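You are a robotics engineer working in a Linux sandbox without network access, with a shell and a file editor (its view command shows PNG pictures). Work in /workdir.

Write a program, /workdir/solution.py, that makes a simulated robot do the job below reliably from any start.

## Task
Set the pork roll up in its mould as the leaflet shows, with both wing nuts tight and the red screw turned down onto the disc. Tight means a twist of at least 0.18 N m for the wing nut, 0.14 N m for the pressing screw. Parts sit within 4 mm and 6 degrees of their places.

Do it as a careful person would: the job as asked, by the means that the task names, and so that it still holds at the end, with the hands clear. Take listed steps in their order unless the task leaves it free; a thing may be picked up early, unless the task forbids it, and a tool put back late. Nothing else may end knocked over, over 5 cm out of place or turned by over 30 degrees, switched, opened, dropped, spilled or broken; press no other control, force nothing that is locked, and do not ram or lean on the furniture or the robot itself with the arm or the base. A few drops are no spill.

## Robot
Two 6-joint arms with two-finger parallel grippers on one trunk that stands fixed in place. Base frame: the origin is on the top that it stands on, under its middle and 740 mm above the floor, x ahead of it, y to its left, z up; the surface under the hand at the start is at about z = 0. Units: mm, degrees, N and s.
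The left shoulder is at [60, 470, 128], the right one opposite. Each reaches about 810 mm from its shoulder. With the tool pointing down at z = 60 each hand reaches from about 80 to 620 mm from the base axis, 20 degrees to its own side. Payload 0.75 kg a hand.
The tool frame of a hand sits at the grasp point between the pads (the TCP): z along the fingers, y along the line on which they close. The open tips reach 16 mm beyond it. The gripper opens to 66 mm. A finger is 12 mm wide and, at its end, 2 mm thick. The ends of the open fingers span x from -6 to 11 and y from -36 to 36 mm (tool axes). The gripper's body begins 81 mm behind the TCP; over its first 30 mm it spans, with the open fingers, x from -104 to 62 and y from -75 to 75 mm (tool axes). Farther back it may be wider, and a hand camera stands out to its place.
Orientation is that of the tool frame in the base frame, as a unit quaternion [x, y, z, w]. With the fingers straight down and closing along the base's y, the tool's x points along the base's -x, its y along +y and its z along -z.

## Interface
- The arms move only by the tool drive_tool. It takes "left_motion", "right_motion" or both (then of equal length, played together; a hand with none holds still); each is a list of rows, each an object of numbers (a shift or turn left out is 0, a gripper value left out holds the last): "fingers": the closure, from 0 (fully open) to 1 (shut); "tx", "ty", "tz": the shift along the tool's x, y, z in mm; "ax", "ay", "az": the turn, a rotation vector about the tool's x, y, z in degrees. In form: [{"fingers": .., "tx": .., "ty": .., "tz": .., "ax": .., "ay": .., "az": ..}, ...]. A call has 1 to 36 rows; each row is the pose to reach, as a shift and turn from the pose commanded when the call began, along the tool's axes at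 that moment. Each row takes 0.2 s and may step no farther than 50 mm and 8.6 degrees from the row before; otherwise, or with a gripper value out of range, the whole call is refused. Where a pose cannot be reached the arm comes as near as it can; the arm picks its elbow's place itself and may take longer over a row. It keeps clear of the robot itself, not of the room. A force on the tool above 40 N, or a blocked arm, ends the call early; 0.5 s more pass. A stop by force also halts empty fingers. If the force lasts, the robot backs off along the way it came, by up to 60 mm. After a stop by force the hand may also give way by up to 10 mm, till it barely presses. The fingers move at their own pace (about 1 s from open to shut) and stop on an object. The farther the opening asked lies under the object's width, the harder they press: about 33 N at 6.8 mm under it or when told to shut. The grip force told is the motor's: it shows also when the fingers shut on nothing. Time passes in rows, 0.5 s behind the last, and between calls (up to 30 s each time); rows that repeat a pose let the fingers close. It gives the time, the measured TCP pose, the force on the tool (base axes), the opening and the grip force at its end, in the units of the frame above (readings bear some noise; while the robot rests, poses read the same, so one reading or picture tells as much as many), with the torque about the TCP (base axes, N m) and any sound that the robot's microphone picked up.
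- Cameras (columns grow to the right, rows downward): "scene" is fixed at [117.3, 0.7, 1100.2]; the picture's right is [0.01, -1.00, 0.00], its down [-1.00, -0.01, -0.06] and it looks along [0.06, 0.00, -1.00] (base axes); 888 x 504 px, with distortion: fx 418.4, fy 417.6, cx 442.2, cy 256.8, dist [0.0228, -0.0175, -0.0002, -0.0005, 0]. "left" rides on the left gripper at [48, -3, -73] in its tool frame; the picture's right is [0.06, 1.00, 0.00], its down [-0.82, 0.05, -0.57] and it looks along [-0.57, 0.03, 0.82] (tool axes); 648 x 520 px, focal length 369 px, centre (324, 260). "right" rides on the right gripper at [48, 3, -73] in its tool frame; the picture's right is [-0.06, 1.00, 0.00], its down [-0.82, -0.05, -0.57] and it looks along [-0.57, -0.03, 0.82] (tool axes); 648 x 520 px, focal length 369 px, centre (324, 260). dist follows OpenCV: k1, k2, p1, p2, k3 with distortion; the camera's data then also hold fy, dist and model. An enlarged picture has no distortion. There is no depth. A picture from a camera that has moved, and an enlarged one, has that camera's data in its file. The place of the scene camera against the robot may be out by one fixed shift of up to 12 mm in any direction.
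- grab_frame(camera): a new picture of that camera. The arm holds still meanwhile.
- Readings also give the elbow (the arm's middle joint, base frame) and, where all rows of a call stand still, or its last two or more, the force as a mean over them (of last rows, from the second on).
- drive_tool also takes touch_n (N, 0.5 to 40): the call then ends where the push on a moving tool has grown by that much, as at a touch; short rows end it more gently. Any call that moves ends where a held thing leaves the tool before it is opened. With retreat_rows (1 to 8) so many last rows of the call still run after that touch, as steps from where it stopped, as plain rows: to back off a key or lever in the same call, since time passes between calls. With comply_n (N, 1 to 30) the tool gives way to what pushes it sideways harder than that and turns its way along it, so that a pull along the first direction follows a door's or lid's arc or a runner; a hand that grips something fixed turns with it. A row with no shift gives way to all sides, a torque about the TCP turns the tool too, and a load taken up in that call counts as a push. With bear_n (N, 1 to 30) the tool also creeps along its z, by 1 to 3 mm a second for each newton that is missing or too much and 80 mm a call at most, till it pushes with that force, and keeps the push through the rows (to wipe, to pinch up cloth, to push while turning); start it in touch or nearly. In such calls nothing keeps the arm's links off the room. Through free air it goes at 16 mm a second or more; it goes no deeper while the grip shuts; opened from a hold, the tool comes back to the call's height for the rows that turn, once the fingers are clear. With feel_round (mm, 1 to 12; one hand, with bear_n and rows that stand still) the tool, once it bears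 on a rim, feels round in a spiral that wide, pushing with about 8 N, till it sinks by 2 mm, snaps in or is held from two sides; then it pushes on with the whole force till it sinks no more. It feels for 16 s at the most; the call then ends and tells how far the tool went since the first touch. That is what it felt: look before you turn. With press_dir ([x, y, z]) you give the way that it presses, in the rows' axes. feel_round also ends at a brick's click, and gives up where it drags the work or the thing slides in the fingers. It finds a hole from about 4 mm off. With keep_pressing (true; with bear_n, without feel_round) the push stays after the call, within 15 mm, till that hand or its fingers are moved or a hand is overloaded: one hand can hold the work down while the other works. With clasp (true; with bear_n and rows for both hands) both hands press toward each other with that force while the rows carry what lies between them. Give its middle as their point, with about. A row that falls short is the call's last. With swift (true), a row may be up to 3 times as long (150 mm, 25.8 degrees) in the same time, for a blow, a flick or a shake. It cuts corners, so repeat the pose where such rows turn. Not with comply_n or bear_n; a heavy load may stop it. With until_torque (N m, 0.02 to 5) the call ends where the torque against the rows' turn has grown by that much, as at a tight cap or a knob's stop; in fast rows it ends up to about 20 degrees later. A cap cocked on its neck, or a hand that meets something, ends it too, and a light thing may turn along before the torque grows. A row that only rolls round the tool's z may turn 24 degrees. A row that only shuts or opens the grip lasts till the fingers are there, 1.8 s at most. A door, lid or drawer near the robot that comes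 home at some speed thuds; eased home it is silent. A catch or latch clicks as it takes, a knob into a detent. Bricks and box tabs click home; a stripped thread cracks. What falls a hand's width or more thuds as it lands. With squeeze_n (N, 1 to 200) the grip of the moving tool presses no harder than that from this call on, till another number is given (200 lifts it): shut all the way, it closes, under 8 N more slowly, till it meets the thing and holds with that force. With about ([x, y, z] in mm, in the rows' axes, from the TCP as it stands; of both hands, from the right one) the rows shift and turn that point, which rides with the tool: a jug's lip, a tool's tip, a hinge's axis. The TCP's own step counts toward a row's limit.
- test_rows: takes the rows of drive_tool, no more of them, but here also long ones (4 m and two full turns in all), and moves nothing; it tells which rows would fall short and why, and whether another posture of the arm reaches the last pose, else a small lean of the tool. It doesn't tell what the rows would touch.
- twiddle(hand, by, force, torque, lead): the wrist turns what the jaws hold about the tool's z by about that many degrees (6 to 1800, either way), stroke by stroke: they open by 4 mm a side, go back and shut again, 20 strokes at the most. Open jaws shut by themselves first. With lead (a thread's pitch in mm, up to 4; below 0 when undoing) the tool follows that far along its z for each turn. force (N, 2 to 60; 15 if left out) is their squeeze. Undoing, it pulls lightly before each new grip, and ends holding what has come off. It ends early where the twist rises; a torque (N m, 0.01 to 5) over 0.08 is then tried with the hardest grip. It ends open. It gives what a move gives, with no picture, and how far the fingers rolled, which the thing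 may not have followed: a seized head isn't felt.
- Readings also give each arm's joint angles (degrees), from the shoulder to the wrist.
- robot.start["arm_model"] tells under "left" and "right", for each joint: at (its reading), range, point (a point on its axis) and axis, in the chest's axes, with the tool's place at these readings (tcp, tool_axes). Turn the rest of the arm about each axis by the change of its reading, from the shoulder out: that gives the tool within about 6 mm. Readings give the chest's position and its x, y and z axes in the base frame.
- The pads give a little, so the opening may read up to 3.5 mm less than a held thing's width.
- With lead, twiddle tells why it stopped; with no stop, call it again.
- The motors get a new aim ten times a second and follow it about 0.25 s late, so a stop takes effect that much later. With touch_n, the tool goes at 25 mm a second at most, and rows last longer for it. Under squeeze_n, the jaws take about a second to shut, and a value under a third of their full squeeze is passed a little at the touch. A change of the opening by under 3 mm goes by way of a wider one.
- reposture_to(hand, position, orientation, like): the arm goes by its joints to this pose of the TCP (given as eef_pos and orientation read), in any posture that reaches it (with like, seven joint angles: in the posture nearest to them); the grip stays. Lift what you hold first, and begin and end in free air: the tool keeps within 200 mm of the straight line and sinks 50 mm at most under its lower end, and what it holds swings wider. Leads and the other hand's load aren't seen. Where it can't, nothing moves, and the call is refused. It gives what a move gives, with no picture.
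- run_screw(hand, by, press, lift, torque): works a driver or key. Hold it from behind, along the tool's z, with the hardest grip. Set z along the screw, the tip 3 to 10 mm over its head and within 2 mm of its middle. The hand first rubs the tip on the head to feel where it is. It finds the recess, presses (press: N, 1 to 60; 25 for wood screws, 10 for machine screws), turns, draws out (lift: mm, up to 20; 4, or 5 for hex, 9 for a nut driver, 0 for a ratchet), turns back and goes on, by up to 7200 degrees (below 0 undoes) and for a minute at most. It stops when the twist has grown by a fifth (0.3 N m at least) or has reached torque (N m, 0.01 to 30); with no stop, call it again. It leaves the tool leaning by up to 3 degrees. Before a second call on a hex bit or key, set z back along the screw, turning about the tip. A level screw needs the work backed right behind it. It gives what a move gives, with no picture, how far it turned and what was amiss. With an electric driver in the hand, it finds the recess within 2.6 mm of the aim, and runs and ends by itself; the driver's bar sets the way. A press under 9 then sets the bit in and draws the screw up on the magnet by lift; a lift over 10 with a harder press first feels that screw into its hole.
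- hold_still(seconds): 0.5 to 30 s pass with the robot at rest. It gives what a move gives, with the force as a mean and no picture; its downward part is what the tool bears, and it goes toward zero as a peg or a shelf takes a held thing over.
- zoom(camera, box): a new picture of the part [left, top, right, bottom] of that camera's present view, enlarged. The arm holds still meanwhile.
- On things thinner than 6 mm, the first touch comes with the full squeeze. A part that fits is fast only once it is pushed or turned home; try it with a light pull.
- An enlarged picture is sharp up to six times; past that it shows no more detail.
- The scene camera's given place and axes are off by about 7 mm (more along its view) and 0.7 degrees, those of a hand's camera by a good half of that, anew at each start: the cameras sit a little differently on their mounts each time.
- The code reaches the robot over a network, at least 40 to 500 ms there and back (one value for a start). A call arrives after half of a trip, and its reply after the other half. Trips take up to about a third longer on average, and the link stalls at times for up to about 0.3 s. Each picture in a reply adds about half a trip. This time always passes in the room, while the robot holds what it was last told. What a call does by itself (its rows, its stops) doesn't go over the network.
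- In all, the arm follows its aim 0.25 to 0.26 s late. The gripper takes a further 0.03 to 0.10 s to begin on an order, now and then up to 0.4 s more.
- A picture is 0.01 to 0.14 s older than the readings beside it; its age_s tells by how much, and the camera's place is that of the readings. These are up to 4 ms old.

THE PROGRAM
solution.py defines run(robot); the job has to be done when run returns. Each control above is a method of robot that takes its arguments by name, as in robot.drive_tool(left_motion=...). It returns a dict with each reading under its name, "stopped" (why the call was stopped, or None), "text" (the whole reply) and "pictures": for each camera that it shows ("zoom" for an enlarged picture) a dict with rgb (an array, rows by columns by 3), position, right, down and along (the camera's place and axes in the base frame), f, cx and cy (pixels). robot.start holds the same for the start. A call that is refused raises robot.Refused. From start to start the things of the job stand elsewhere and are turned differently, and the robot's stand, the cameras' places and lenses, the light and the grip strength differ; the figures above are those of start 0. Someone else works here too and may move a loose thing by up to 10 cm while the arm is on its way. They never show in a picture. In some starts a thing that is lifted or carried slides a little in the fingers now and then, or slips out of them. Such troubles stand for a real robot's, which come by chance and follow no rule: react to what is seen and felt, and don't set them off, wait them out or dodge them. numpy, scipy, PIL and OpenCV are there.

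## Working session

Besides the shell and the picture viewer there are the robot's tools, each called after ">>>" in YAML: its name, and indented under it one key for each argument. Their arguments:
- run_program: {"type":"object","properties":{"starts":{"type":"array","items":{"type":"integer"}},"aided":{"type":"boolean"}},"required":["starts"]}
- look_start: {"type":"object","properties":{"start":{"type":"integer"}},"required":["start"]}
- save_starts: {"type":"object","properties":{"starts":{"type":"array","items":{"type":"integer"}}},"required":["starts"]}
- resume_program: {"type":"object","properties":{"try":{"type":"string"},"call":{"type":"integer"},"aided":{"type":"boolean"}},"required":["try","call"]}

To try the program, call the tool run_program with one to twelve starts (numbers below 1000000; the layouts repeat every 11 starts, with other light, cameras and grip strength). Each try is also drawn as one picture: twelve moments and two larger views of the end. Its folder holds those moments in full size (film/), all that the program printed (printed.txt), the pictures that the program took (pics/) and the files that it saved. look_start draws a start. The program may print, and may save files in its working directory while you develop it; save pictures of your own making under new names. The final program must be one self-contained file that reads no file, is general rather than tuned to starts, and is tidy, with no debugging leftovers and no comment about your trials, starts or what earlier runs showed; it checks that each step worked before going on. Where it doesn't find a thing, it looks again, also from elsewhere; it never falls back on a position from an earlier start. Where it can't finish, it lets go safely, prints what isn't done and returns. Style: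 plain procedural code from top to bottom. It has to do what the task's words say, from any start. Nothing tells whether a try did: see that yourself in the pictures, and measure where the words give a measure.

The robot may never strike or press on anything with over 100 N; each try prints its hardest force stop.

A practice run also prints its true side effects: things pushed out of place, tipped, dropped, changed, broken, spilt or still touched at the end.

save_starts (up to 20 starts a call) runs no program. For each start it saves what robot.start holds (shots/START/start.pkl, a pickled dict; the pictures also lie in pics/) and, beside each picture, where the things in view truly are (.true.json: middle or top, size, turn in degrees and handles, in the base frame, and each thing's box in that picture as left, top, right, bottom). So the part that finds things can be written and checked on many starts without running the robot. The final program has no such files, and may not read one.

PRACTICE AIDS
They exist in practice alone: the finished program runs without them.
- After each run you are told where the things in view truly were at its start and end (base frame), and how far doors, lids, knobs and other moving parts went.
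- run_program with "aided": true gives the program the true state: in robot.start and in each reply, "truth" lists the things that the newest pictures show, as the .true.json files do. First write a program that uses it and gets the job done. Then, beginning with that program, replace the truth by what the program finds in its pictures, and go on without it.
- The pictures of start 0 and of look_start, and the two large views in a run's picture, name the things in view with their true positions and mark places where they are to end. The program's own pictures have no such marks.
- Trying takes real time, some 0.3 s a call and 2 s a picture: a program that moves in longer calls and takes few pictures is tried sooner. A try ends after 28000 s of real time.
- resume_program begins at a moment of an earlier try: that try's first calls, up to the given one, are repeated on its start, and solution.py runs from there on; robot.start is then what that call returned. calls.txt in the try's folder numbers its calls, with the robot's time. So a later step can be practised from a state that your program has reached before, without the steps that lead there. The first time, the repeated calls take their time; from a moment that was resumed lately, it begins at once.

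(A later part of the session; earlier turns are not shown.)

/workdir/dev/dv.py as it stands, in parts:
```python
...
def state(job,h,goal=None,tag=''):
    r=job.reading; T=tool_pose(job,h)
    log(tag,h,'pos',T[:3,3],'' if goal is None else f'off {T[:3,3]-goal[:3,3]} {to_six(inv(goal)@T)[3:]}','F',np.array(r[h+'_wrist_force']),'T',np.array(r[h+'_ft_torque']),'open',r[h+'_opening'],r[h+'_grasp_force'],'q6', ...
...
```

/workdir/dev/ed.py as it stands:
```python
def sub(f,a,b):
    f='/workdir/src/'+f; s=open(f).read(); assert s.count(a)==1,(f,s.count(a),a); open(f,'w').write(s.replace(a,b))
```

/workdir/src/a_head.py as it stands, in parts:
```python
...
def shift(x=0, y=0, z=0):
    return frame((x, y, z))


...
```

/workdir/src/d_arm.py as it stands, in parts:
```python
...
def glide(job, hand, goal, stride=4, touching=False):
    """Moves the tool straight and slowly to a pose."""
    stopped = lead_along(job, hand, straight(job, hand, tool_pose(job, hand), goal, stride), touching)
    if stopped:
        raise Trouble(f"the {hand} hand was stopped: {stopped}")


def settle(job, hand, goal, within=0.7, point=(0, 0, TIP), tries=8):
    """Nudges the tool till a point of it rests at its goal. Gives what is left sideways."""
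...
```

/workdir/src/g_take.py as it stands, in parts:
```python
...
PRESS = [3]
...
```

```bash
cd /workdir; cat src/g_take.py
```

```text
# ---------------------------------------------------------------- taking

def measure(job, hand, thing):
    """Measures from a hand's camera where a part is on the table. Gives how far off it was, or None if it is not in view."""
    view, screens, before = look(job, hand), bodies(job, [t for t in job.things if not t.fitted]), thing.pose
    result = fit_on_table(view, thing.kind, before, screens)
    if result.share < 0.85:
        matches = spot(job, view, thing, before[:2, 3] - 140, before[:2, 3] + 140, thing.fallen)
        result = max([result] + [match for match in matches if match.share > result.share + 0.04], key=share_of)
    note(job, "measure", thing, view, result, screens, form=(FALLEN_SHAPES if has_fallen(result.pose) else SHAPES)[thing.kind])
    if result.share < 0.5:
        return None
    set_place(job, thing, turned_like(thing.kind, result.pose, before))
    return norm(corners_of(thing) - corners_of(thing, before), axis=1).max() if thing.fallen == has_fallen(before) else np.inf


def holds(job, hand):
    return -4.5 < opening(job, hand) - how_to_grip(job.held[hand]).width < 2


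def holder(job, thing):
    return next((hand for hand in HANDS if job.held[hand] is thing), None)


def held_pose(job, hand):
    return tool_pose(job, hand) @ job.held[hand].in_hand


SLIDES = [(x, 0, z, 0, pitch, 0) for x, z, pitch in (
    (0, 4, 0), (0, 8, 0), (4, 0, 0), (-4, 0, 0), (4, 4, 0), (-4, 4, 0), (0, 1, 6), (0, 1, -6), (0, 4, 12), (0, 4, -12))]


def measure_in_hand(job, hand):
    """Measures anew how the held part sits in the fingers, and notes if it has slid too far to be fitted. Gives the view."""
    thing = job.held[hand]
    if not holds(job, hand):
        raise Trouble(f"the {thing.kind} is not in the fingers")
    view, form = look(job, hand), (FALLEN_SHAPES if thing.fallen else SHAPES)[thing.kind]
    pose, pivot = view.tool @ thing.in_hand, inv(thing.in_hand) @ shift(3, 0, TIP - 3)
    doubt = [1.5, 1, 1.5, 0.5, 1.5, {"nut": 10, "screw": 1, "crossbar": 1}.get(thing.kind, 0.01)]
    kept = fit([view], form, pose, [0.01] * 6, [], (2,))
    result = fit([view], form, pose, doubt, [], (7, 5, 3, 2), pivot)
    if result.share < 0.8:
        starts = [pose @ pivot @ from_six(slide) @ inv(pivot) for slide in SLIDES]
        slid = max((fit([view], form, start, doubt, [], (7, 5, 3, 2), pivot) for start in starts), key=share_of)
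        log("slides %.2f -> %.2f" % (result.share, slid.share))
        result = slid if slid.share > result.share + 0.08 else result
    note(job, f"in hand (kept {kept.share:.2f})", thing, view, result, [], pose @ pivot, pivot, form)
    if result.share > max(0.55, kept.share + 0.05):
        thing.in_hand = inv(view.tool) @ result.pose
    thing.askew = result.share < 0.35 or tilt(grip_pose(thing.kind) @ thing.in_hand) > {"nut": 10, "screw": 70}.get(thing.kind, 40)
    return view


PRESS = [3]
def take(job, hand, thing, grip):
    """Grips a part on the table and lifts it. Tells whether it still was where it was thought to be."""
    how = how_to_grip(thing)
    over = how.top - how.height
    goal = lambda rise: shift(z=rise) @ footing(thing.kind, thing.pose) @ grip
    park(job, OTHER[hand])
    set_fingers(job, hand, how.gap)
    travel(job, hand, goal(over + 35))
    off = measure(job, hand, thing)
    if off is None and not search(job, thing):
        raise Trouble(f"the {thing.kind} is nowhere to be seen")
    if off is None or off > 15:
        return False
    settle(job, hand, goal(over + 6), 1.5)
    off = measure(job, hand, thing)
    if off is None or off > 5:
        return False
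    settle(job, hand, goal(over + 3), 1)
    settle(job, hand, goal(0), 1.2, tries=3)
    if thing.fallen and thing.kind == "nut":
        glide(job, hand, goal(-PRESS[0]), 2, touching=True)
        state(job, hand, goal(0), "pressed")
    set_fingers(job, hand, 0)
    state(job, hand, goal(0), "shut")
    sideways = (inv(tool_pose(job, hand)) @ goal(0))[:3, 3]
    thing.in_hand, job.held[hand] = shift(sideways[0], 0, sideways[2]) @ inv(goal(0)) @ thing.pose, thing
    measure_in_hand(job, hand)
    glide(job, hand, shift(z=50 if thing.kind == "screw" else 25) @ tool_pose(job, hand), 6)
    measure_in_hand(job, hand)
    return True


# ---------------------------------------------------------------- putting

FEELS = ((0, 0), (0, 0), (1.2, 0), (-1.2, 0), (0, 1.2), (0, -1.2))


def lower(job, hand, pose, mouth):
    """Lowers the held part through the mouth above its seat. Tells whether it went in."""
    in_hand = job.held[hand].in_hand
    left = settle(job, hand, shift(z=mouth + 3) @ pose @ inv(in_hand), 0.6, in_hand[:3, 3])
    state(job, hand, shift(z=mouth + 3) @ pose @ inv(in_hand), f"settled {left:.1f}")
    for depth in sorted({max(0, mouth - 8), 0}, reverse=True):
        glide(job, hand, shift(z=depth - 3) @ pose @ inv(in_hand), 2 if depth >= mouth - 8 else 5, touching=True)
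        state(job, hand, shift(z=depth) @ pose @ inv(in_hand), "lowered")
        if held_pose(job, hand)[2, 3] > pose[2, 3] + depth + 3.5:
            return False
    return True


def is_fast(job, hand):
    """Tries with a light pull whether the held part has taken its thread."""
    rest = tool_pose(job, hand)
    for pull in (4, 6, 8):
        lead_along(job, hand, straight(job, hand, tool_pose(job, hand), shift(z=pull) @ rest, 4), touching=True)
        risen = tool_pose(job, hand)[2, 3] - rest[2, 3]
        state(job, hand, rest, f"pulled {pull}")
        if risen < pull - 2 and job.reading[hand + "_wrist_force"][2] < -10:
            break
        if risen > 3.5:
            return False
    lead_along(job, hand, straight(job, hand, tool_pose(job, hand), rest, 4), touching=True)
    return True


def start_thread(job, hand, pose):
    """Turns the held part clockwise as far as the arm can, pressing it onto its thread. Tells whether it is fast then."""
    thing = job.held[hand]
    angle = sweep(job, hand, pose, inv(thing.in_hand))
    poses = [shift(z=-3 - PITCH[thing.kind] * a / 360) @ pose @ spin("z", -a) for a in np.linspace(0, angle, angle // 8 + 2)[1:]]
    lead_along(job, hand, [joints_to_read(job, hand, p @ inv(thing.in_hand)) for p in poses], touching=True)
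    state(job, hand, None, f"turned {angle} {held_pose(job, hand)[:3, 3] - pose[:3, 3]}")
    return holds(job, hand) and is_fast(job, hand)


def release(job, hand, seat):
    """Lets go of the held part on its seat and draws the fingers up clear of it."""
    thing, how, pose = job.held[hand], how_to_grip(job.held[hand]), held_pose(job, hand)
    set_fingers(job, hand, how.gap)
    thing.pose = upright(pose, pose[2, 3] if seat.threaded else seat.rest)
    thing.fitted, thing.fallen, job.held[hand] = seat.on_mould, False, None
    settle(job, hand, shift(z=how.top - how.height + 25) @ tool_pose(job, hand), 10, tries=2)


def put(job, hand, seat, wary=False):
    """Sets the held part on its seat, a threaded one started on its thread. If wary, it stops where it does not see the mould."""
    thing = job.held[hand]
    park(job, OTHER[hand])
    for feel in FEELS:
        awkward, pose = best_put(job, hand, thing, seat, inv(thing.in_hand))
        if awkward == np.inf:
            raise Trouble(f"the {hand} hand cannot reach the place of the {thing.kind}")
        travel(job, hand, shift(z=seat.mouth + 14) @ pose @ inv(thing.in_hand))
        view = measure_in_hand(job, hand)
        if seat.on_mould:
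            if thing.askew:
                raise Trouble(f"the {thing.kind} sits askew in the fingers")
            if not follow_mould(job, view, thing, seat) and wary:
                raise Trouble("the mould is not where it was")
            seat = seat_for(job, thing)
        turn = heading((inv(seat.pose) @ held_pose(job, hand))[:, 0])
        pose = seat.pose @ spin("z", 180 * round(turn / 180) if thing.kind == "crossbar" and seat.on_mould else turn)
        if lower(job, hand, shift(*feel) @ pose, seat.mouth) and (not seat.threaded or start_thread(job, hand, pose)):
            return release(job, hand, seat)
        rise = pose[2, 3] + seat.mouth + 12 - held_pose(job, hand)[2, 3]
        glide(job, hand, shift(z=rise) @ tool_pose(job, hand), touching=True)
    raise Trouble(f"the {thing.kind} does not go into its place")


def set_down(job, hand, pose):
    """Sets a part that is gripped from the side down on the table, and draws the fingers back."""
    thing = job.held[hand]
    goal = pose @ inv(thing.in_hand)
    travel(job, hand, shift(z=25) @ goal)
    settle(job, hand, shift(z=6) @ goal, 3, tries=2)
    glide(job, hand, shift(z=-1.5) @ goal, 2, touching=True)
    state(job, hand, goal, "set down")
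    set_fingers(job, hand, SIDE_GRIPS[thing.kind].gap)
    thing.pose, job.held[hand] = pose, None
    glide(job, hand, shift(z=15) @ tool_pose(job, hand) @ shift(z=-45), 6)


def put_back(job, hand):
    thing = job.held[hand]
    if thing.fallen:
        set_down(job, hand, thing.pose)
    else:
        put(job, hand, table_seat(thing, thing.pose))


# ---------------------------------------------------------------- standing a fallen part up

def side_grip(thing, turn, lean):
    """The tool's pose in the footing of a fallen part, with the fingers on both sides of its middle."""
    how, middle = SIDE_GRIPS[thing.kind], carried(thing.pose, LYING[thing.kind].middle)[2]
    depth = (middle - how.height - 5 * abs(np.sin(np.radians(lean)))) / np.cos(np.radians(lean))
    return downward((0, 0, middle), turn, lean) @ shift(-how.pad, 0, depth - TIP)


def best_way_up(job, hand, thing, grip, places):
    """Where a hand with this grip best sets a fallen part on its foot, as (cost, pose). The screw goes straight to its thread."""
    lie = inv(footing(thing.kind, thing.pose)) @ thing.pose
    if thing.kind == "screw":
        return best_put(job, hand, thing, seat_for(job, thing), inv(lie) @ grip)[0], None
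    options = [(np.inf, None)]
    for slant in LYING[thing.kind].slants:
        stood = rested(thing.kind, spin("y", slant - tilt(lie)) @ lie)
        if tilt(stood @ inv(lie) @ grip) > 100:
            poses = [shift(*place) @ spin("z", turn) @ stood for place in places for turn in range(0, 360, 20)]
            options += [(slant % 180 / 3 + strain(job, hand, thing, [shift(z=rise) @ pose @ inv(lie) @ grip for rise in (0, 25)])
                         + norm((pose - thing.pose)[:2, 3]) / 50, pose) for pose in poses]
    return min(options, key=cost)


def plan_standing_up(job, thing):
    """The hand and grip that best take a fallen part, and the pose to set it down in: on its foot, or if no hand
    can take it for that as it lies, lying where one can."""
    here = footing(thing.kind, thing.pose)
    places = sorted(free_places(job, thing, 60), key=lambda place: norm(place - here[:2, 3]))[:14]
    grips = [(hand, side_grip(thing, turn, lean), abs(lean)) for hand in HANDS for turn in TWO_WAYS for lean in SIDE_GRIPS[thing.kind].leans]
    ways = [(awkward + lean / 5, hand, grip, pose) for hand, grip, lean in grips
            for awkward, pose in [best_way_up(job, hand, thing, grip, places)] if awkward < np.inf]
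    options = [(awkward + pick_strain(job, hand, thing, here @ grip), hand, grip, pose) for awkward, hand, grip, pose in ways]
    if ways and cost(min(options, key=cost)) > cost(min(ways, key=cost)) + 35:
        picks = sorted(((pick_strain(job, hand, thing, here @ grip) + lean / 2, hand, grip) for hand, grip, lean in grips), key=cost)
        for there in (shift(*place) @ spin("z", turn) for place in places for turn in range(0, 360, 30)):
            onward = min(awkward + pick_strain(job, hand, thing, there @ grip) for awkward, hand, grip, _ in ways)
            options += [(20 + onward + awkward + pick_strain(job, hand, thing, there @ grip), hand, grip, there @ inv(here) @ thing.pose)
                        for awkward, hand, grip in picks[:4] if onward < np.inf]
    awkward, *plan = min(options, key=cost, default=[np.inf])
    if awkward == np.inf:
        raise Trouble(f"no hand can take the {thing.kind} as it lies")
    log("stand up", thing.kind, round(awkward), plan[0], "lean", round(180 - tilt(plan[1])), round(plan[1][2, 0], 2), "ways", len(ways), None if plan[2] is None else (plan[2][:3, 3], round(tilt(plan[2])), round(180 - tilt(plan[2] @ inv(thing.pose) @ here @ plan[1]))))
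    return plan


def stand_up(job, thing):
    """Takes a fallen part with leaning fingers, turns it up and sets it down. The screw stays in the hand."""
    hand, grip, pose = plan_standing_up(job, thing)
    if take(job, hand, thing, grip) and pose is not None:
        set_down(job, hand, pose)
        if not (look_closely(job, thing, pose) or search(job, thing)):
            raise Trouble(f"the {thing.kind} is nowhere to be seen")


# ---------------------------------------------------------------- bringing

def fetch(job, thing, seat):
    """Takes a standing part. If no one hand reaches both it and its seat, it is set on a free spot between them."""
    awkward, hand, grip, pose = best_grip(job, thing, thing.pose, seat)
    stop = None
    if awkward == np.inf:
        stop, hand = free_spot(job, thing, seat)
        awkward, hand, grip, pose = best_grip(job, thing, thing.pose, stop, [hand])
    log("plan", thing.kind, hand, round(awkward), "lean", round(180 - tilt(grip)), stop and stop.pose[:2, 3])
    thing.pose = pose
    if take(job, hand, thing, grip) and stop:
        put(job, hand, stop)


def bring(job, thing, wary):
    """Brings a part from the table to its place on the mould. Gives the hand that put it there."""
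    for _ in range(14):
        hand, seat = holder(job, thing), seat_for(job, thing)
        if not hand and thing.fallen:
            stand_up(job, thing)
        elif not hand:
            fetch(job, thing, seat)
        elif thing.askew or best_put(job, hand, thing, seat, inv(thing.in_hand))[0] == np.inf:
            put_back(job, hand)
        else:
            put(job, hand, seat, wary)
            return hand
    raise Trouble(f"the {thing.kind} could not be picked up")
```

```bash
cd /workdir; cat src/h_turn.py src/i_run.py; cat dev/dv.py
```

```text
# ---------------------------------------------------------------- tightening

def turning(running, width, final, twist):
    """How a part is turned on its thread: the grip that runs it down and its width in that, the grip that
    tightens it, and the twist to be read then, which has the wrist's friction and a margin in it."""
    return SimpleNamespace(running=running, width=width, final=final, twist=twist)


TURNING = {"nut": turning(shift(z=9) @ spin("z", 90) @ grip_pose("nut"), 38.6, shift(z=3.5) @ grip_pose("nut") @ shift(-2), 0.245),
           "screw": turning(grip_pose("screw"), 14.5, grip_pose("screw"), 0.2)}
STROKE = 200


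def roll(job, hand, angle, step, **options):
    """Rolls the tool about its own axis, by at most so many degrees a row. Gives the reason if it stopped early."""
    count = min(36, int(abs(angle) / step) + 1)
    return drive(job, hand, [job.aim[hand] @ spin("z", angle * (k + 1) / count) for k in range(count)], **options)


def measure_on_thread(job, hand, thing):
    """Measures how high a nut or screw stands on its thread and how it is turned, and how the mould has crept with it."""
    view, screens, form = look(job, hand), bodies(job, [thing]), SHAPES[thing.kind]
    results = []
    for turn in sorted(range(-80, 91, 10), key=abs):
        pose = slid_onto_edges(view, form, thing.pose @ spin("z", turn), (0, 0, GRIPS[thing.kind].top), screens, 50)
        results.append(fit([view], form, pose, [1.5, 1.5, 1.5, 0.05, 0.05, 15], screens, (8, 6, 4, 3, 2)))
        if results[-1].share > 0.8:
            break
    result = max(results, key=share_of)
    note(job, "thread", thing, view, result, screens)
    log("truth", [(t["foot_top_z"][0], t["yaw"], t["tilt"]) for t in DV.truth or [] if t["name"] in NAMES and NAMES[t["name"]] == thing.kind and norm(t["centre"][:2] - thing.pose[:2, 3]) < 20])
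    if result.share < 0.55:
        raise Trouble(f"the {thing.kind} is not to be seen on its thread")
    move_mould(job, shift(*(result.pose - thing.pose)[:2, 3]) @ job.base.pose, MOULD_TOP)
    thing.pose = upright(result.pose, result.pose[2, 3])


def grip_on_thread(job, hand, thing, grip):
    """Rolls the open hand back round a nut or screw and grips it. Gives the angle through which the hand can turn it."""
    thing.pose = max((thing.pose @ spin("z", turn) for turn in TWO_WAYS), key=lambda pose: sweep(job, hand, pose, grip))
    back = -SIDE[hand] * (joints_to_read(job, hand, thing.pose @ grip) - joints_for(hand, job.aim[hand]))[5]
    if roll(job, hand, back, 23, until_torque=0.15):
        raise Trouble(f"the {hand} hand met something beside the {thing.kind}")
    measure_on_thread(job, hand, thing)
    settle(job, hand, thing.pose @ grip, 0.9)
    state(job, hand, thing.pose @ grip, "ready")
    set_fingers(job, hand, 0)
    return min(STROKE, sweep(job, hand, thing.pose, grip))


def let_go_on_thread(job, hand, thing, gripped):
    """Opens the hand and notes how far the part has come since the tool had the pose in which it gripped."""
    angle = (heading((inv(gripped) @ tool_pose(job, hand))[:, 0]) + 20) % 360 - 20
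    state(job, hand, None, f"rolled {angle:.0f}")
    thing.pose = shift(z=-PITCH[thing.kind] * angle / 360) @ thing.pose @ spin("z", -angle)
    set_fingers(job, hand, 58 if thing.kind == "nut" else 66)


def twist_at_rest(job, hand, mark):
    """The twist that the hand exerts once it has come to rest, as a mean where it is near its mark."""
    twists = [call(job, "hold_still", seconds=1.5)[hand + "_ft_torque"][2]]
    if twists[0] > mark - 0.06:
        twists = [call(job, "hold_still", seconds=0.5)[hand + "_ft_torque"][2] for _ in range(5)]
    log("twist %.3f" % np.mean(twists), twists, "lag %.2f" % (joints_for(hand, job.aim[hand]) - read_joints(job, hand))[5], read_joints(job, hand)[5], opening(job, hand), job.reading[hand + "_wrist_force"])
    return np.mean(twists)


def tighten(job, hand, thing, angle):
    """Twists on in small steps, through an angle at most. Tells whether the twist came up to its mark,
    or stayed just under it, as it does when the whole mould begins to turn."""
    mark, twists = TURNING[thing.kind].twist, [0]
    while angle > 0 and opening(job, hand) > GRIPS[thing.kind].width - 5:
        step = np.clip((mark - twists[-1]) / 0.02, 2, 6)
        roll(job, hand, step, 3)
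        angle -= step
        twists.append(twist_at_rest(job, hand, mark))
        if twists[-1] > mark or min(twists[-5:]) > mark - 0.035:
            return True
    return False


def reach_thread(job, thing, grip):
    """Brings the open hand that reaches it best down round a nut or screw. Gives that hand."""
    options = {hand: best_pick(job, hand, thing, thing.pose, grip) for hand in HANDS}
    hand = min(HANDS, key=lambda h: cost(options[h]))
    if cost(options[hand]) == np.inf:
        raise Trouble(f"no hand reaches the {thing.kind} from above")
    thing.pose = options[hand][1]
    park(job, OTHER[hand])
    set_fingers(job, hand, 58 if thing.kind == "nut" else 66)
    travel(job, hand, shift(z=30) @ thing.pose @ grip)
    measure_on_thread(job, hand, thing)
    settle(job, hand, shift(z=18) @ thing.pose @ grip, 1)
    settle(job, hand, thing.pose @ grip, 1.5)
    return hand


def turn_down(job, thing):
    """Turns a nut or screw down its thread, stroke by stroke, and tightens it. Gives the hand that did."""
    how, rest = TURNING[thing.kind], seat_for(job, thing).rest
    hand = reach_thread(job, thing, how.running)
    for _ in range(40):
        angle, gripped = grip_on_thread(job, hand, thing, how.running), tool_pose(job, hand)
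        near_end = thing.pose[2, 3] < rest + PITCH[thing.kind] * STROKE / 360 + 1.6
        held = abs(opening(job, hand) - how.width) < 4.5
        seated = held and roll(job, hand, angle, 6 if near_end else 23, until_torque=0.13) and near_end
        let_go_on_thread(job, hand, thing, gripped)
        if seated:
            angle, gripped = grip_on_thread(job, hand, thing, how.final), tool_pose(job, hand)
            thing.tight = tighten(job, hand, thing, min(angle, 100))
            let_go_on_thread(job, hand, thing, gripped)
            settle(job, hand, shift(z=45 * thing.tight + (how.running - how.final)[2, 3]) @ tool_pose(job, hand), 2, tries=2)
            if thing.tight:
                measure_on_thread(job, hand, thing)
                return hand
    raise Trouble(f"the {thing.kind} does not come tight")


# ---------------------------------------------------------------- the job

def new_thing(job, kind):
    job.things.append(SimpleNamespace(kind=kind, pose=None, in_hand=None, askew=False, fallen=False, post=0, fitted=False, tight=False))
    return job.things[-1]


def new_job(robot):
    job = SimpleNamespace(robot=robot, reading=robot.start, things=[], held={h: None for h in HANDS},
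                          error={h: np.zeros(18) for h in HANDS}, sag={h: np.zeros(6) for h in HANDS},
                          sightings={}, mounts_seen={}, scene_error=np.eye(4))
    job.aim = {h: read_tool(job, h) for h in HANDS}
    job.mount = {h: inv(job.aim[h]) @ told_pose(robot.start["pictures"][h]) for h in HANDS}
    job.base, job.block = new_thing(job, "base"), new_thing(job, "block")
    job.parts = [new_thing(job, kind) for kind in ("tube", "roll", "disc", "crossbar", "nut", "nut", "screw")]
    return job


def find_base(job):
    for pose in likely_places(job, job.base):
        return upright(pose, 0)
    raise Trouble("the base of the mould is nowhere to be seen")


def get_bearings(job):
    """Finds the base, calibrates both arms on it, makes sure that it stood still meanwhile, and finds the parts."""
    for thing in job.things:
        thing.pose, thing.fitted = None, False
    job.base.pose = find_base(job)
    for hand in ("right", "left"):
        calibrate(job, hand)
        if hand == "right":
            anchor_to_robot(job, hand)
        log(hand, len(job.sightings[hand]), job.error[hand], job.base.pose[:3, 3])
        park(job, hand)
    before = job.base.pose
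    after = turned_like("base", find_base(job), before)
    log("base stood", to_six(inv(before) @ after))
    if norm(corners_of(job.base, after) - corners_of(job.base), axis=1).max() > 3:
        raise Trouble("the base was moved while the arms took their bearings")
    job.base.fitted = True
    survey(job, job.parts)
    nuts = sorted((thing for thing in job.parts if thing.kind == "nut"), key=lambda nut: nut.pose[1, 3])
    nuts[0].post, nuts[1].post = sorted((-POST_X, POST_X), key=lambda x: x * job.base.pose[1, 0])


def assemble(job, thing, wary):
    """Does what is left to do for a part: brings it to its place, tightens it if it has a thread, and checks it."""
    hand = "right" if job.base.pose[1, 3] < 0 else "left"
    if thing.pose is None and not search(job, thing):
        thing.pose, thing.fitted, thing.fallen = seat_for(job, thing).pose, True, False
    if not thing.fitted:
        hand = bring(job, thing, wary)
    if thing.kind in PITCH and not thing.tight:
        hand = turn_down(job, thing)
    if not inspect(job, hand, [t for t in job.parts if t is thing or t.fitted and t.kind == "crossbar"]):
        raise Trouble(f"the {thing.kind} is not to be seen in its place")


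def withdraw(job):
    """Draws both hands up from their work and parks them. A hand that holds a part keeps it."""
    for hand in HANDS:
        thing = job.held[hand]
        if thing and not holds(job, hand):
            thing.pose, job.held[hand] = None, None
        if not job.held[hand]:
            set_fingers(job, hand, min(66, opening(job, hand) + 25))
        if tool_pose(job, hand)[2, 3] < 240:
            tool = tool_pose(job, hand)
            lead_along(job, hand, straight(job, hand, tool, shift(z=40) @ tool, 6))
    for hand in HANDS:
        park(job, hand)


def recover(job, thing):
    """After a step has failed, looks where the mould stands and whether the part has ended up on the table."""
    withdraw(job)
    hand = OTHER[holder(job, thing) or ("left" if job.base.pose[1, 3] < 0 else "right")]
    if not inspect(job, hand, []):
        raise Trouble("the mould is not to be seen")
    if not holder(job, thing):
        survey(job, [t for t in job.parts if not t.fitted and t is not thing])
    if thing.fitted:
        any(look_closely(job, thing, pose) for pose in seen_at(job, scene_views(job), thing, astray=True))


def leave(job):
    """Sets a part that is still held back where it came from, and parks the hands."""
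    withdraw(job)
    for hand in HANDS:
        if job.held[hand]:
            put_back(job, hand)
            park(job, hand)


def attempt(step, *arguments):
    """Runs a step. Tells whether it worked, and prints why if it did not."""
    try:
        step(*arguments)
    except Trouble as trouble:
        print(f"Trouble: {trouble}.")
        log("TROUBLE", trouble)
        return False
    return True


def run(robot):
    job = new_job(robot)
    left = list(job.parts)
    ready = any(attempt(get_bearings, job) for _ in range(3))
    failures = 0
    while ready and left and failures < 5:
        if attempt(assemble, job, left[0], failures == 0):
            save(job, f"done{8 - len(left)}")
            left, failures = left[1:], 0
        else:
            failures += 1
            attempt(recover, job, left[0])
    any(attempt(leave, job) for _ in range(2))
    if left:
        print("Not done:", ", ".join(f"the {t.kind} is not {'tight ' * (t.kind in PITCH)}in its place" for t in left) + ".")
    else:
        print("The pork roll is set up in its mould; both wing nuts and the pressing screw are tight.")
import glob,pickle,time,os,sys
FILES=sorted(glob.glob('/workdir/src/*.py'))
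FILES=[f for f in FILES if not f.endswith('b2_parts.py')]; FILES.insert(2,'/workdir/src/b2_parts.py')
def source(): return ''.join(open(f).read() for f in FILES)
for f in FILES: exec(compile(open(f).read(),f,'exec'))
np.set_printoptions(precision=2, suppress=True, linewidth=200)
NAMES={'mould base':'base','mould tube':'tube','wrapped pork roll':'roll','pressing disc':'disc','mould crossbar':'crossbar','wing nut':'nut','pressing screw':'screw','screw block':'block'}
DV=SimpleNamespace(n=0,f=None,views=[],t0=time.time())
def log(*a):
    if DV.f is None: DV.f=open('log.txt','w')
    print(f'[{DV.n}]',*a,file=DV.f,flush=True)
def draw(view,form,pose,screens=(),k=1.0,crop=None,img=None):
    if img is None: img=cv2.resize(np.clip(view.image,0,255).astype(np.uint8),None,fx=k,fy=k,interpolation=cv2.INTER_CUBIC)
    rows=visible_edges(view,form,pose,screens)
    if len(rows):
        u,n=edge_pixels(view,pose,rows); d,f=nearest_edges(view,u,n,rows[:,6:],2)
        for p,ok in zip(u,f&(abs(d)<1.2)): cv2.circle(img,tuple(int(v) for v in np.round((p*k-.5)*4)),5,(255,0,255) if ok else (0,255,255),-1,cv2.LINE_AA,2)
        if crop:
            c=(u.min(0)+u.max(0))/2*k; x,y=int(max(0,min(img.shape[1]-crop,c[0]-crop/2))),int(max(0,min(img.shape[0]-crop,c[1]-crop/2))); img=img[y:y+crop,x:x+crop]
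    return img
_call=call
def call(job,control,**a):
    r=_call(job,control,**a); DV.n+=1
    if r.get('stopped'): log('STOP',control,r['stopped'])
    for k in r:
        if 'sound' in k or 'heard' in k: log('SOUND',k,r[k])
    if r.get('pictures'): DV.truth=r.get('truth'); DV.pic=list(r['pictures'].values())[0]
    return r
_look=look
def look(job,*a,**k):
    v=_look(job,*a,**k); v.n=DV.n; v.truth=getattr(DV,'truth',None)
    os.makedirs('views',exist_ok=True); pickle.dump({**vars(v),'image':DV.pic['rgb'],'things':[(t.kind,t.pose) for t in job.things],'job':{k:x for k,x in vars(job).items() if k not in ('robot','reading','sightings')},'reading':{k:x for k,x in job.reading.items() if k not in ('pictures','text')}},open(f'views/{DV.n:04d}.pkl','wb'))
    return v
def load_view(f):
    v=SimpleNamespace(**pickle.load(open(f,'rb'))); v.image=cv2.GaussianBlur(v.image.astype(np.float32),(0,0),.8); return v
def true_things(job):
    for t in job.robot.start['truth']:
        if t['name'] in NAMES:
            th=new_thing(job,NAMES[t['name']],shift(*t['centre'][:2],t['foot_top_z'][0])@spin('z',t['yaw']))
    job.base=get(job,'base')
def get(job,kind,i=0): return [t for t in job.things if t.kind==kind][i]
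def save(job,name):
    log('DONE',name,'clock',job.reading['clock'],'real %.0f'%(time.time()-DV.t0))
def load(robot,path):
    d=pickle.load(open(path,'rb')); robot.start['pictures']=d.pop('start_pictures'); job=SimpleNamespace(robot=robot,**d); job.sag=getattr(job,'sag',{h:np.zeros(6) for h in HANDS}); return job
from PIL import Image
def note(job,what,thing,view,result,screens,ref=None,pivot=np.eye(4),form=None):
    ref=thing.pose if ref is None else ref
    log(what,thing.kind,'view',view.n,'share %.2f'%result.share,result.count,'moved',to_six(inv(ref)@result.pose@pivot),'at',result.pose[:3,3],'tilt %.2f'%tilt(result.pose))
    os.makedirs('fits',exist_ok=True); Image.fromarray(draw(view,form or SHAPES[thing.kind],result.pose,screens)).save(f'fits/{view.n:04d}_{what.split()[0]}_{thing.kind}.jpg',quality=90)
def state(job,h,goal=None,tag=''):
    r=job.reading; T=tool_pose(job,h)
    log(tag,h,'pos',T[:3,3],'' if goal is None else f'off {T[:3,3]-goal[:3,3]} {to_six(inv(goal)@T)[3:]}','F',np.array(r[h+'_wrist_force']),'T',np.array(r[h+'_ft_torque']),'open',r[h+'_opening'],r[h+'_grasp_force'],'q6',read_joints(job,h)[5])
def snap(job,cam,name,points=None,most=3):
    v=look(job,cam,points,most=most); os.makedirs('fits',exist_ok=True); Image.fromarray(DV.pic['rgb']).save(f'fits/{v.n:04d}_{name}.png'); 
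    if DV.truth: log('truth',[(NAMES[t['name']],t['centre'],t['yaw'],t['tilt']) for t in DV.truth if t['name'] in NAMES and abs(t['centre'][0]-240)<10 and abs(t['centre'][1])<100 and 'base' not in t['name']])
    return v
def tr(job,h,names=('wing nut',),near=(240,40),rad=90):
    call(job,'grab_frame',camera='scene' if h is None else h)
    return [(t['name'][-5:],t['centre'],t['yaw'],t['tilt']) for t in DV.truth or [] if t['name'] in names and norm(np.subtract(t['centre'][:2],near))<rad]
def drop(job,thing,height,dice,to=None):
    """dev only: takes a part, carries it and lets it go on the way"""
    opts=[(best_pick(job,h,thing,thing.pose,grip_pose(thing.kind,l)),h,l) for h in HANDS for l in (0,-15,15)]
    (c,pose),h,l=min(opts,key=lambda o:o[0][0]+abs(o[2])/4)
    thing.pose=pose
    if not take(job,h,thing,grip_pose(thing.kind,l)): return False
    T=tool_pose(job,h); to=np.array([dice.uniform(300,380),SIDE[h]*dice.uniform(200,300)]) if to is None else np.array(to)
    a=dice.uniform(0,6.28); d=np.array([np.cos(a),np.sin(a),dice.uniform(0,1)]); d/=norm(d)
    goal=shift(*(np.r_[to,height]-held_pose(job,h)[:3,3]-d*75))@T; goal=shift(z=max(0,20-(goal@thing.in_hand)[2,3]))@goal
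    travel(job,h,goal)
    w=GRIPS[thing.kind].width
    drive(job,h,[shift(*(d*25*k))@job.aim[h] for k in range(1,6)],[0]+[min(66,w+25)]*4)
    job.held[h]=None; thing.pose=None; withdraw(job)
    return True
def truth_of(job,kind):
    call(job,'grab_frame',camera='scene'); return [(t['centre'],t['yaw'],t['tilt']) for t in DV.truth if NAMES.get(t['name'])==kind]
def topple(job,thing,dice,height,leans):
    """dev only: takes a part, leans it and lets it go"""
    for _ in range(4):
        opts=[(best_pick(job,h,thing,thing.pose,grip_pose(thing.kind,l)),h,l) for h in HANDS for l in (0,-15,15)]
        (c,pose),h,l=min(opts,key=lambda o:o[0][0]+abs(o[2])/4)
        thing.pose=pose
        if take(job,h,thing,grip_pose(thing.kind,l)): break
    thing.fallen=True; P=free_places(job,thing); thing.fallen=False
    P=[p for p in P if 200<p[0]<380 and p[1]*SIDE[h]>-50]
    for _ in range(500):
        p=P[dice.integers(len(P))]; goal=downward((*p,200),dice.uniform(0,360),dice.uniform(*leans)*dice.choice([-1,1]))
        pose=shift(z=height)@rested(thing.kind,goal@thing.in_hand); goal=pose@inv(thing.in_hand)
        if strain(job,h,thing,[goal,shift(z=40)@goal])<20: break
    travel(job,h,goal); set_fingers(job,h,66); job.held[h]=None; thing.pose=None; withdraw(job)
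def show_truth(job,thing):
    t=truth_of(job,thing.kind)
    if thing.pose is not None and t: t=[min(t,key=lambda t:norm(np.subtract(t[0][:2],thing.pose[:2,3])))]
    log('TRUTH',thing.kind,t); return t
def lie_pose(kind,p,yaw,tip,roll): return rested(kind,shift(*p)@spin('z',yaw)@spin('y',tip)@spin('z',90+roll)@shift(*-LYING[kind].middle))
def lay_held(job,h,dice,tip,roll,rise=8):
    th=job.held[h]; P=[p for p in free_places(job,th) if 220<p[0]<400 and 100<p[1]*SIDE[h]<330]; best=[]
    for _ in range(300):
        pose=lie_pose(th.kind,P[dice.integers(len(P))],dice.uniform(0,360),tip,roll+180*dice.integers(2)); g=pose@inv(th.in_hand)
        if tilt(g)>110: best.append((strain(job,h,th,[g,shift(z=30)@g]),pose))
    c,pose=min(best,key=cost); log("lay",c)
    if c==np.inf: pose=shift(z=12)@min(((strain(job,h,th,[shift(z=15)@p@inv(th.in_hand)]),p) for _,p in best),key=cost)[1]
    set_down(job,h,shift(z=rise)@pose)
def make_lie(job,th,dice,tip,roll):
    """standing nut -> lying"""
    for _ in range(4):
        grip=spin('z',90)@downward((0,0,15),0,42)@shift(-3,0,7-TIP)
        (c,pose),h=min([(best_pick(job,h,th,th.pose,grip),h) for h in HANDS],key=lambda o:o[0][0]); th.pose=pose
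        w,g=GRIPS['nut'].width,GRIPS['nut'].gap; GRIPS['nut'].width,GRIPS['nut'].gap=38,54
        try: ok=take(job,h,th,grip)
        finally: GRIPS['nut'].width,GRIPS['nut'].gap=w,g
        if ok: break
    th.fallen=True; lay_held(job,h,dice,tip,roll)
def roll_of(p): return np.degrees(np.arcsin(p[2,0]))
```

```bash
cd /workdir; cat dev/ed.py; cat dev/sumlog.py; python3 - <<'E'
import sys; sys.path.insert(0,'dev')
from ed import sub
sub('g_take',"PRESS = [3]\ndef take","def take") if False else None
E
```

```text
def sub(f,a,b):
    f='/workdir/src/'+f; s=open(f).read(); assert s.count(a)==1,(f,s.count(a),a); open(f,'w').write(s.replace(a,b))
import sys,re,glob
for d in sys.argv[1:]:
    L=open(d+'/log.txt').read().split('\n'); print('==',d)
    last=None
    for i,l in enumerate(L):
        w=l.split(' ',1)[-1]; show=False
        m=re.search(r'share ([\d.]+) (\d+) moved \[([^\]]*)\]',l)
        if m: sh=float(m[1]); mv=[float(x) for x in m[3].split()]
        if w.startswith(('TROUBLE','SOUND')) or w.startswith('STOP') and 'torque grew' not in w: show=True
        if w.startswith('in hand'):
            first=any(' shut ' in x for x in L[i-2:i]); show=sh<.7 or not first and (max(map(abs,mv[:3]))>1.5 or max(map(abs,mv[3:]))>2.5)
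        if w.startswith('measure'): show=sh<.7 or max(map(abs,mv[:2]))>8
        if w.startswith(('hover','mould base','fine','sits','thread')): show=sh<.65 or w.startswith('hover') and max(map(abs,mv[:2]))>2
        if w.startswith('lowered'): show=float(re.search(r'off \[([^\]]*)\]',l)[1].split()[2])>3.5
        if w.startswith('shut'): show=max(abs(float(x)) for x in re.search(r'off \[([^\]]*)\]',l)[1].split())>2.5
        if w.startswith('pulled'): show=float(re.search(r'off \[([^\]]*)\]',l)[1].split()[2])>1.5
        if w.startswith('twist') and not L[i+1].split(' ',1)[-1].startswith('twist'): print(l.split(' lag')[0],'steps',sum('twist' in x for x in L[max(0,i-25):i+1]))
        if w.startswith('DONE done7'): show=True
        if show: print(re.sub(r' +',' ',l)[:170])
```

```bash
cd /workdir; python3 - <<'E'
import sys; sys.path.insert(0,'dev')
from ed import sub
sub('g_take.py',"PRESS = [3]\ndef take","def take")
sub('g_take.py','''    if thing.fallen and thing.kind == "nut":
        glide(job, hand, goal(-PRESS[0]), 2, touching=True)
        state(job, hand, goal(0), "pressed")
''','''    if how.height < 1:
        touch_table(job, hand, goal(0))
''')
sub('g_take.py','''def take(job, hand, thing, grip):''','''def touch_table(job, hand, goal):
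    """Lowers the fingertips from a pose just over the table till they bear lightly on it."""
    free = job.reading[hand + "_wrist_force"][2]
    for depth in (1.2, 2.1, 3):
        glide(job, hand, shift(z=-depth) @ goal, 2, touching=True)
        state(job, hand, goal, "pressed")
        if job.reading[hand + "_wrist_force"][2] > max(8, free + 4):
            break


def take(job, hand, thing, grip):''')
sub('g_take.py','''    left = settle(job, hand, shift(z=mouth + 3) @ pose @ inv(in_hand), 0.6, in_hand[:3, 3])
    state(job, hand, shift(z=mouth + 3) @ pose @ inv(in_hand), f"settled {left:.1f}")
''','''    settle(job, hand, shift(z=mouth + 3) @ pose @ inv(in_hand), 0.6, in_hand[:3, 3])
    state(job, hand, shift(z=mouth + 3) @ pose @ inv(in_hand), "settled")
''')
E
grep -h -B3 -A1 "pressed" runs/033_start0/log.txt | cut -c1-200 | head -50
cat > dev/build.py <<'E'
import glob,re,ast,sys
FILES=sorted(glob.glob('/workdir/src/*.py'))
FILES=[f for f in FILES if not f.endswith('b2_parts.py')]; FILES.insert(2,'/workdir/src/b2_parts.py')
text=''.join(open(f).read() for f in FILES)
lines=text.split('\n'); tree=ast.parse(text); drop=set()
def hook(e):
    if isinstance(e,ast.IfExp): return hook(e.body)
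    return isinstance(e,ast.Call) and isinstance(e.func,ast.Name) and e.func.id in ('note','state','log','save')
for n in ast.walk(tree):
    if isinstance(n,ast.Expr) and hook(n.value): drop|=set(range(n.lineno-1,n.end_lineno))
out='\n'.join(l for i,l in enumerate(lines) if i not in drop)
out=re.sub(r'\n+(# -{20,})',r'\n\n\n\1',out).rstrip('\n')+'\n'
compile(out,'solution.py','exec'); assert 'DV.' not in out
open(sys.argv[1] if len(sys.argv)>1 else '/workdir/solution.py','w').write(out); print(len(out.split('\n')),'lines')
E
python3 dev/build.py /tmp/s.py; python3 -m pyflakes /tmp/s.py 2>&1 | head
```

```text
[64] way right 18 60 2 1
[66] measure nut view 66 share 0.98 55 moved [-0.22 -0.08 -0.18 -0.25  0.23  0.3 ] at [ 281.23 -275.92   13.86] tilt 120.00
[68] measure nut view 68 share 0.99 68 moved [ 0.1   0.09  0.01 -0.46 -0.    0.06] at [ 281.17 -275.82   13.94] tilt 119.55
[71] pressed right pos [ 290.87 -260.92   16.9 ] off [0.82 0.5  0.1 ] [ 0.31 -0.19  0.49] F [-1.2 -1.6 18.3] T [-0.27  0.45 -0.05] open 51.3 0.0 q6 -15.2
[72] shut right pos [ 287.7  -258.4    17.06] off [-2.35  3.02  0.26] [ 0.22 -0.49 -0.44] F [-3.9 -0.3 17.8] T [-0.26  0.2   0.03] open 38.4 33.4 q6 -15.5
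--
[86] measure nut view 86 share 0.74 58 moved [ 0.43 -0.22  0.11 -0.97  0.11 -0.11] at [ 358.18 -271.84   13.32] tilt 118.39
[88] spot nut 0.81 0.14 n84 345,-283 t0 | 1.38 0.73 n71 358,-272 t120
[88] measure nut view 88 share 0.73 73 moved [ 0.64 -0.19 -0.28 -0.23 -0.59 -1.45] at [ 358.57 -272.45   13.31] tilt 118.18
[92] pressed right pos [ 346.56 -274.13   17.3 ] off [-0.95 -0.69  0.5 ] [ 0.22  0.04 -0.04] F [-11.4  -6.1  16.9] T [ 0.04 -0.1  -0.11] open 52.2 0.5 q6 29.9
[93] shut right pos [ 347.35 -274.85   17.11] off [-0.16 -1.4   0.31] [0.22 0.04 0.19] F [-11.   -6.5  18.4] T [-0.25 -0.03 -0.02] open 38.0 32.4 q6 29.9
--
[107] measure nut view 107 share 0.78 72 moved [ 0.16  0.52 -0.95  3.59  0.44 -2.06] at [ 328.41 -302.58   14.46] tilt 122.92
[109] spot nut 0.96 0.23 n77 316,-310 t0 | 1.23 0.67 n79 328,-302 t120 | 1.22 0.67 n79 328,-302 t120
[109] measure nut view 109 share 0.67 79 moved [ 0.07 -0.49 -0.35 -2.1  -1.55  4.27] at [ 328.97 -302.64   14.23] tilt 120.84
[112] pressed right pos [ 310.33 -301.72   19.66] off [-0.91  0.62  0.84] [-0.18 -0.25 -0.15] F [-17.9  -6.2  27.4] T [-0.82  0.4  -0.58] open 52.9 3.1 q6 98.1
[113] STOP drive_tool stopped in row 1 (right hand): the force on the tool passed its limit at 45 N (the readings are from after the stop); the commanded pose is now the measured one
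--
[129] measure nut view 129 share 0.85 54 moved [ 0.59  0.14  0.26 -0.21 -1.16  1.42] at [ 328.5  -301.74   13.85] tilt 120.27
[131] spot nut 1.00 0.25 n81 322,-301 t0 | 1.54 0.86 n66 328,-301 t120
[131] measure nut view 131 share 0.83 66 moved [-0.15  0.21 -0.03  0.24  0.14  0.98] at [ 328.42 -301.59   14.05] tilt 120.51
[135] pressed right pos [ 324.47 -300.91   16.5 ] off [0.68 0.63 1.09] [-0.08 -0.29  0.31] F [ 4.5  2.2 17.1] T [-0.52  0.29  0.06] open 51.7 0.1 q6 20.9
[136] shut right pos [ 324.25 -302.82   16.53] off [ 0.46 -1.28  1.11] [ 0.06 -0.03  0.23] F [-0.9 -0.9 17.3] T [-0.34  0.07  0.05] open 37.8 32.9 q6 20.6
--
[194] spot nut 0.65 0.27 n75 370,-243 t0 | 1.34 0.79 n53 380,-242 t89
[194] measure nut view 194 share 0.77 52 moved [ 0.89 -0.38  1.01 -0.37  0.08  0.44] at [ 380.25 -242.74    9.05] tilt 89.91
[197] measure nut view 197 share 0.95 79 moved [ 0.07  0.03 -0.5   0.03  0.17  0.31] at [ 380.75 -242.78    9.1 ] tilt 89.88
[200] pressed right pos [ 369.87 -242.09   19.17] off [0.7  0.97 1.2 ] [-0.07 -0.1   0.16] F [-6.7 -4.5 16.1] T [-0.05 -0.04 -0.11] open 51.9 0.1 q6 -156.0
[201] shut right pos [ 370.74 -244.68   19.29] off [ 1.58 -1.62  1.33] [ 0.13 -0.24  0.32] F [ 3.1 -1.6 17.5] T [-0.41  0.36  0.11] open 36.9 32.4 q6 -156.2
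1669 lines
python3.13: No module named pyflakes
```

```bash
cd /workdir; python3 dev/build.py
```

```text
1669 lines
```

>>> run_program:
  starts: [100,101]

```text
start 100: the program ran to its end; ended at 1336 s after 698 calls; force stops 0; side effects: none; picture: runs/034_start100/film.png
truly, at the start (base frame, mm): mould tube middle [127.0, 236.0, 55.0], turned -84.0 degrees; wrapped pork roll middle [349.0, 295.0, 50.0], turned -63.0 degrees; pressing disc middle [217.0, 463.0, 13.0], turned -72.0 degrees; mould crossbar middle [91.0, -161.0, 5.0], turned -64.0 degrees; wing nut middle [243.0, -140.0, 12.0], turned -104.0 degrees; wing nut middle [215.0, -222.0, 12.0], turned -91.0 degrees; pressing screw middle [366.0, -249.0, 44.0], turned -112.0 degrees; mould base middle [240.0, 40.0, 83.0], turned -90.0 degrees; screw block middle [366.0, -249.0, 18.0], turned -112.0 degrees; leaflet middle [711.0, 171.0, 133.0], turned -91.0 degrees
truly, at the end (base frame, mm): mould tube middle [241.0, 41.0, 70.0], turned -70.0 degrees; wrapped pork roll middle [241.0, 40.0, 65.0], turned -93.0 degrees; pressing disc middle [240.0, 40.0, 128.0], turned -136.0 degrees; mould crossbar middle [241.0, 41.0, 152.0], turned -90.0 degrees; wing nut middle [240.0, 97.0, 169.0], turned -118.0 degrees; wing nut middle [241.0, -15.0, 169.0], turned 22.0 degrees; pressing screw middle [241.0, 41.0, 178.0], turned 145.0 degrees; screw block middle [365.0, -249.0, 18.0], turned -112.0 degrees
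Trouble: the right hand was stopped: stopped in row 10 (right hand): the held thing left the tool; the commanded pose is now the measured one.
The pork roll is set up in its mould; both wing nuts and the pressing screw are tight.

start 101: the program ran to its end; ended at 1161 s after 658 calls; force stops 0; side effects: none; picture: runs/034_start101/film.png
truly, at the start (base frame, mm): mould tube middle [319.0, 184.0, 55.0], turned -108.0 degrees; wrapped pork roll middle [192.0, 337.0, 50.0], turned -81.0 degrees; pressing disc middle [273.0, 343.0, 13.0], turned -105.0 degrees; mould crossbar middle [179.0, -195.0, 5.0], turned -100.0 degrees; wing nut middle [252.0, -103.0, 12.0], turned -54.0 degrees; wing nut middle [249.0, -283.0, 12.0], turned -89.0 degrees; pressing screw middle [336.0, -234.0, 44.0], turned -94.0 degrees; mould base middle [240.0, 40.0, 83.0], turned -90.0 degrees; screw block middle [336.0, -234.0, 18.0], turned -94.0 degrees
truly, at the end (base frame, mm): mould tube middle [240.0, 39.0, 70.0], turned -141.0 degrees; pressing disc middle [241.0, 39.0, 128.0], turned -150.0 degrees; mould crossbar middle [241.0, 40.0, 152.0], turned -91.0 degrees; wing nut middle [240.0, 96.0, 169.0], turned -97.0 degrees; wing nut middle [240.0, -16.0, 169.0], turned 57.0 degrees; pressing screw middle [241.0, 40.0, 178.0], turned 130.0 degrees; screw block middle [335.0, -234.0, 18.0], turned -94.0 degrees
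Trouble: the right hand was stopped on its way: stopped in row 10 (right hand): the held thing left the tool; the commanded pose is now the measured one.
The pork roll is set up in its mould; both wing nuts and the pressing screw are tight.
```

View /workdir/runs/034_start100/film.png

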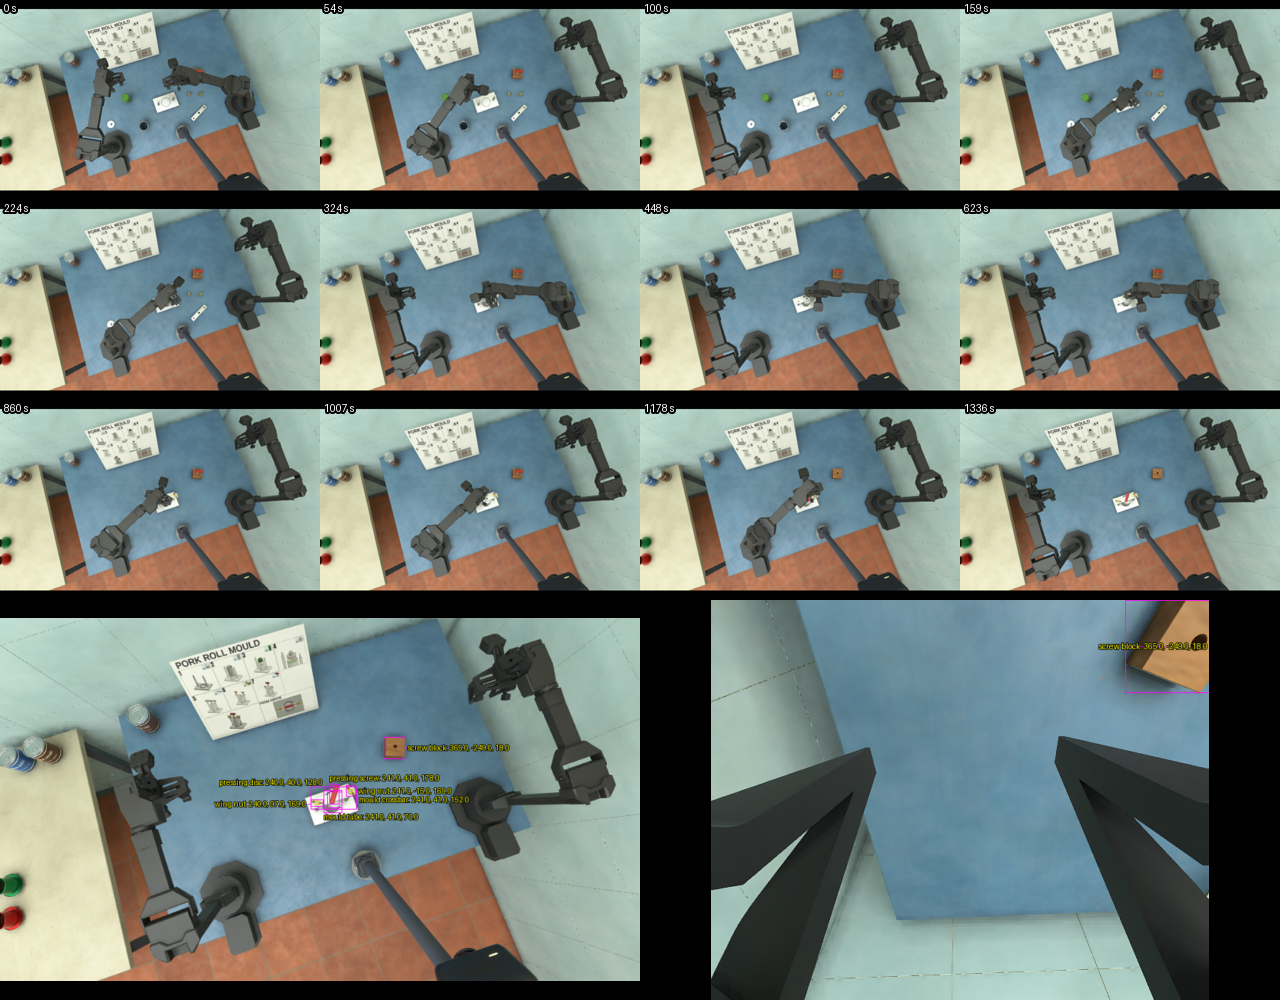

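```bash
cd /workdir; ls runs/034_start100 runs/034_start100/film; cat runs/034_start100/printed.txt; tail -5 runs/034_start100/calls.txt | cut -c1-300; ls start0/pics
```

```text
runs/034_start100:
calls.txt
film
film.png
pics
printed.txt
solution.py

runs/034_start100/film:
00_0s.png
01_54s.png
02_100s.png
03_159s.png
04_224s.png
05_324s.png
06_448s.png
07_623s.png
08_860s.png
09_1007s.png
10_1178s.png
11_1336s.png
Trouble: the right hand was stopped: stopped in row 10 (right hand): the held thing left the tool; the commanded pose is now the measured one.
The pork roll is set up in its mould; both wing nuts and the pressing screw are tight.
694 1327.7 s drive_tool
695 1327.9 s grab_frame
696 1331.3 s drive_tool
697 1332.8 s drive_tool
698 1336.2 s drive_tool
000_left.json
000_left.png
000_right.json
000_right.png
000_scene.json
000_scene.png
```

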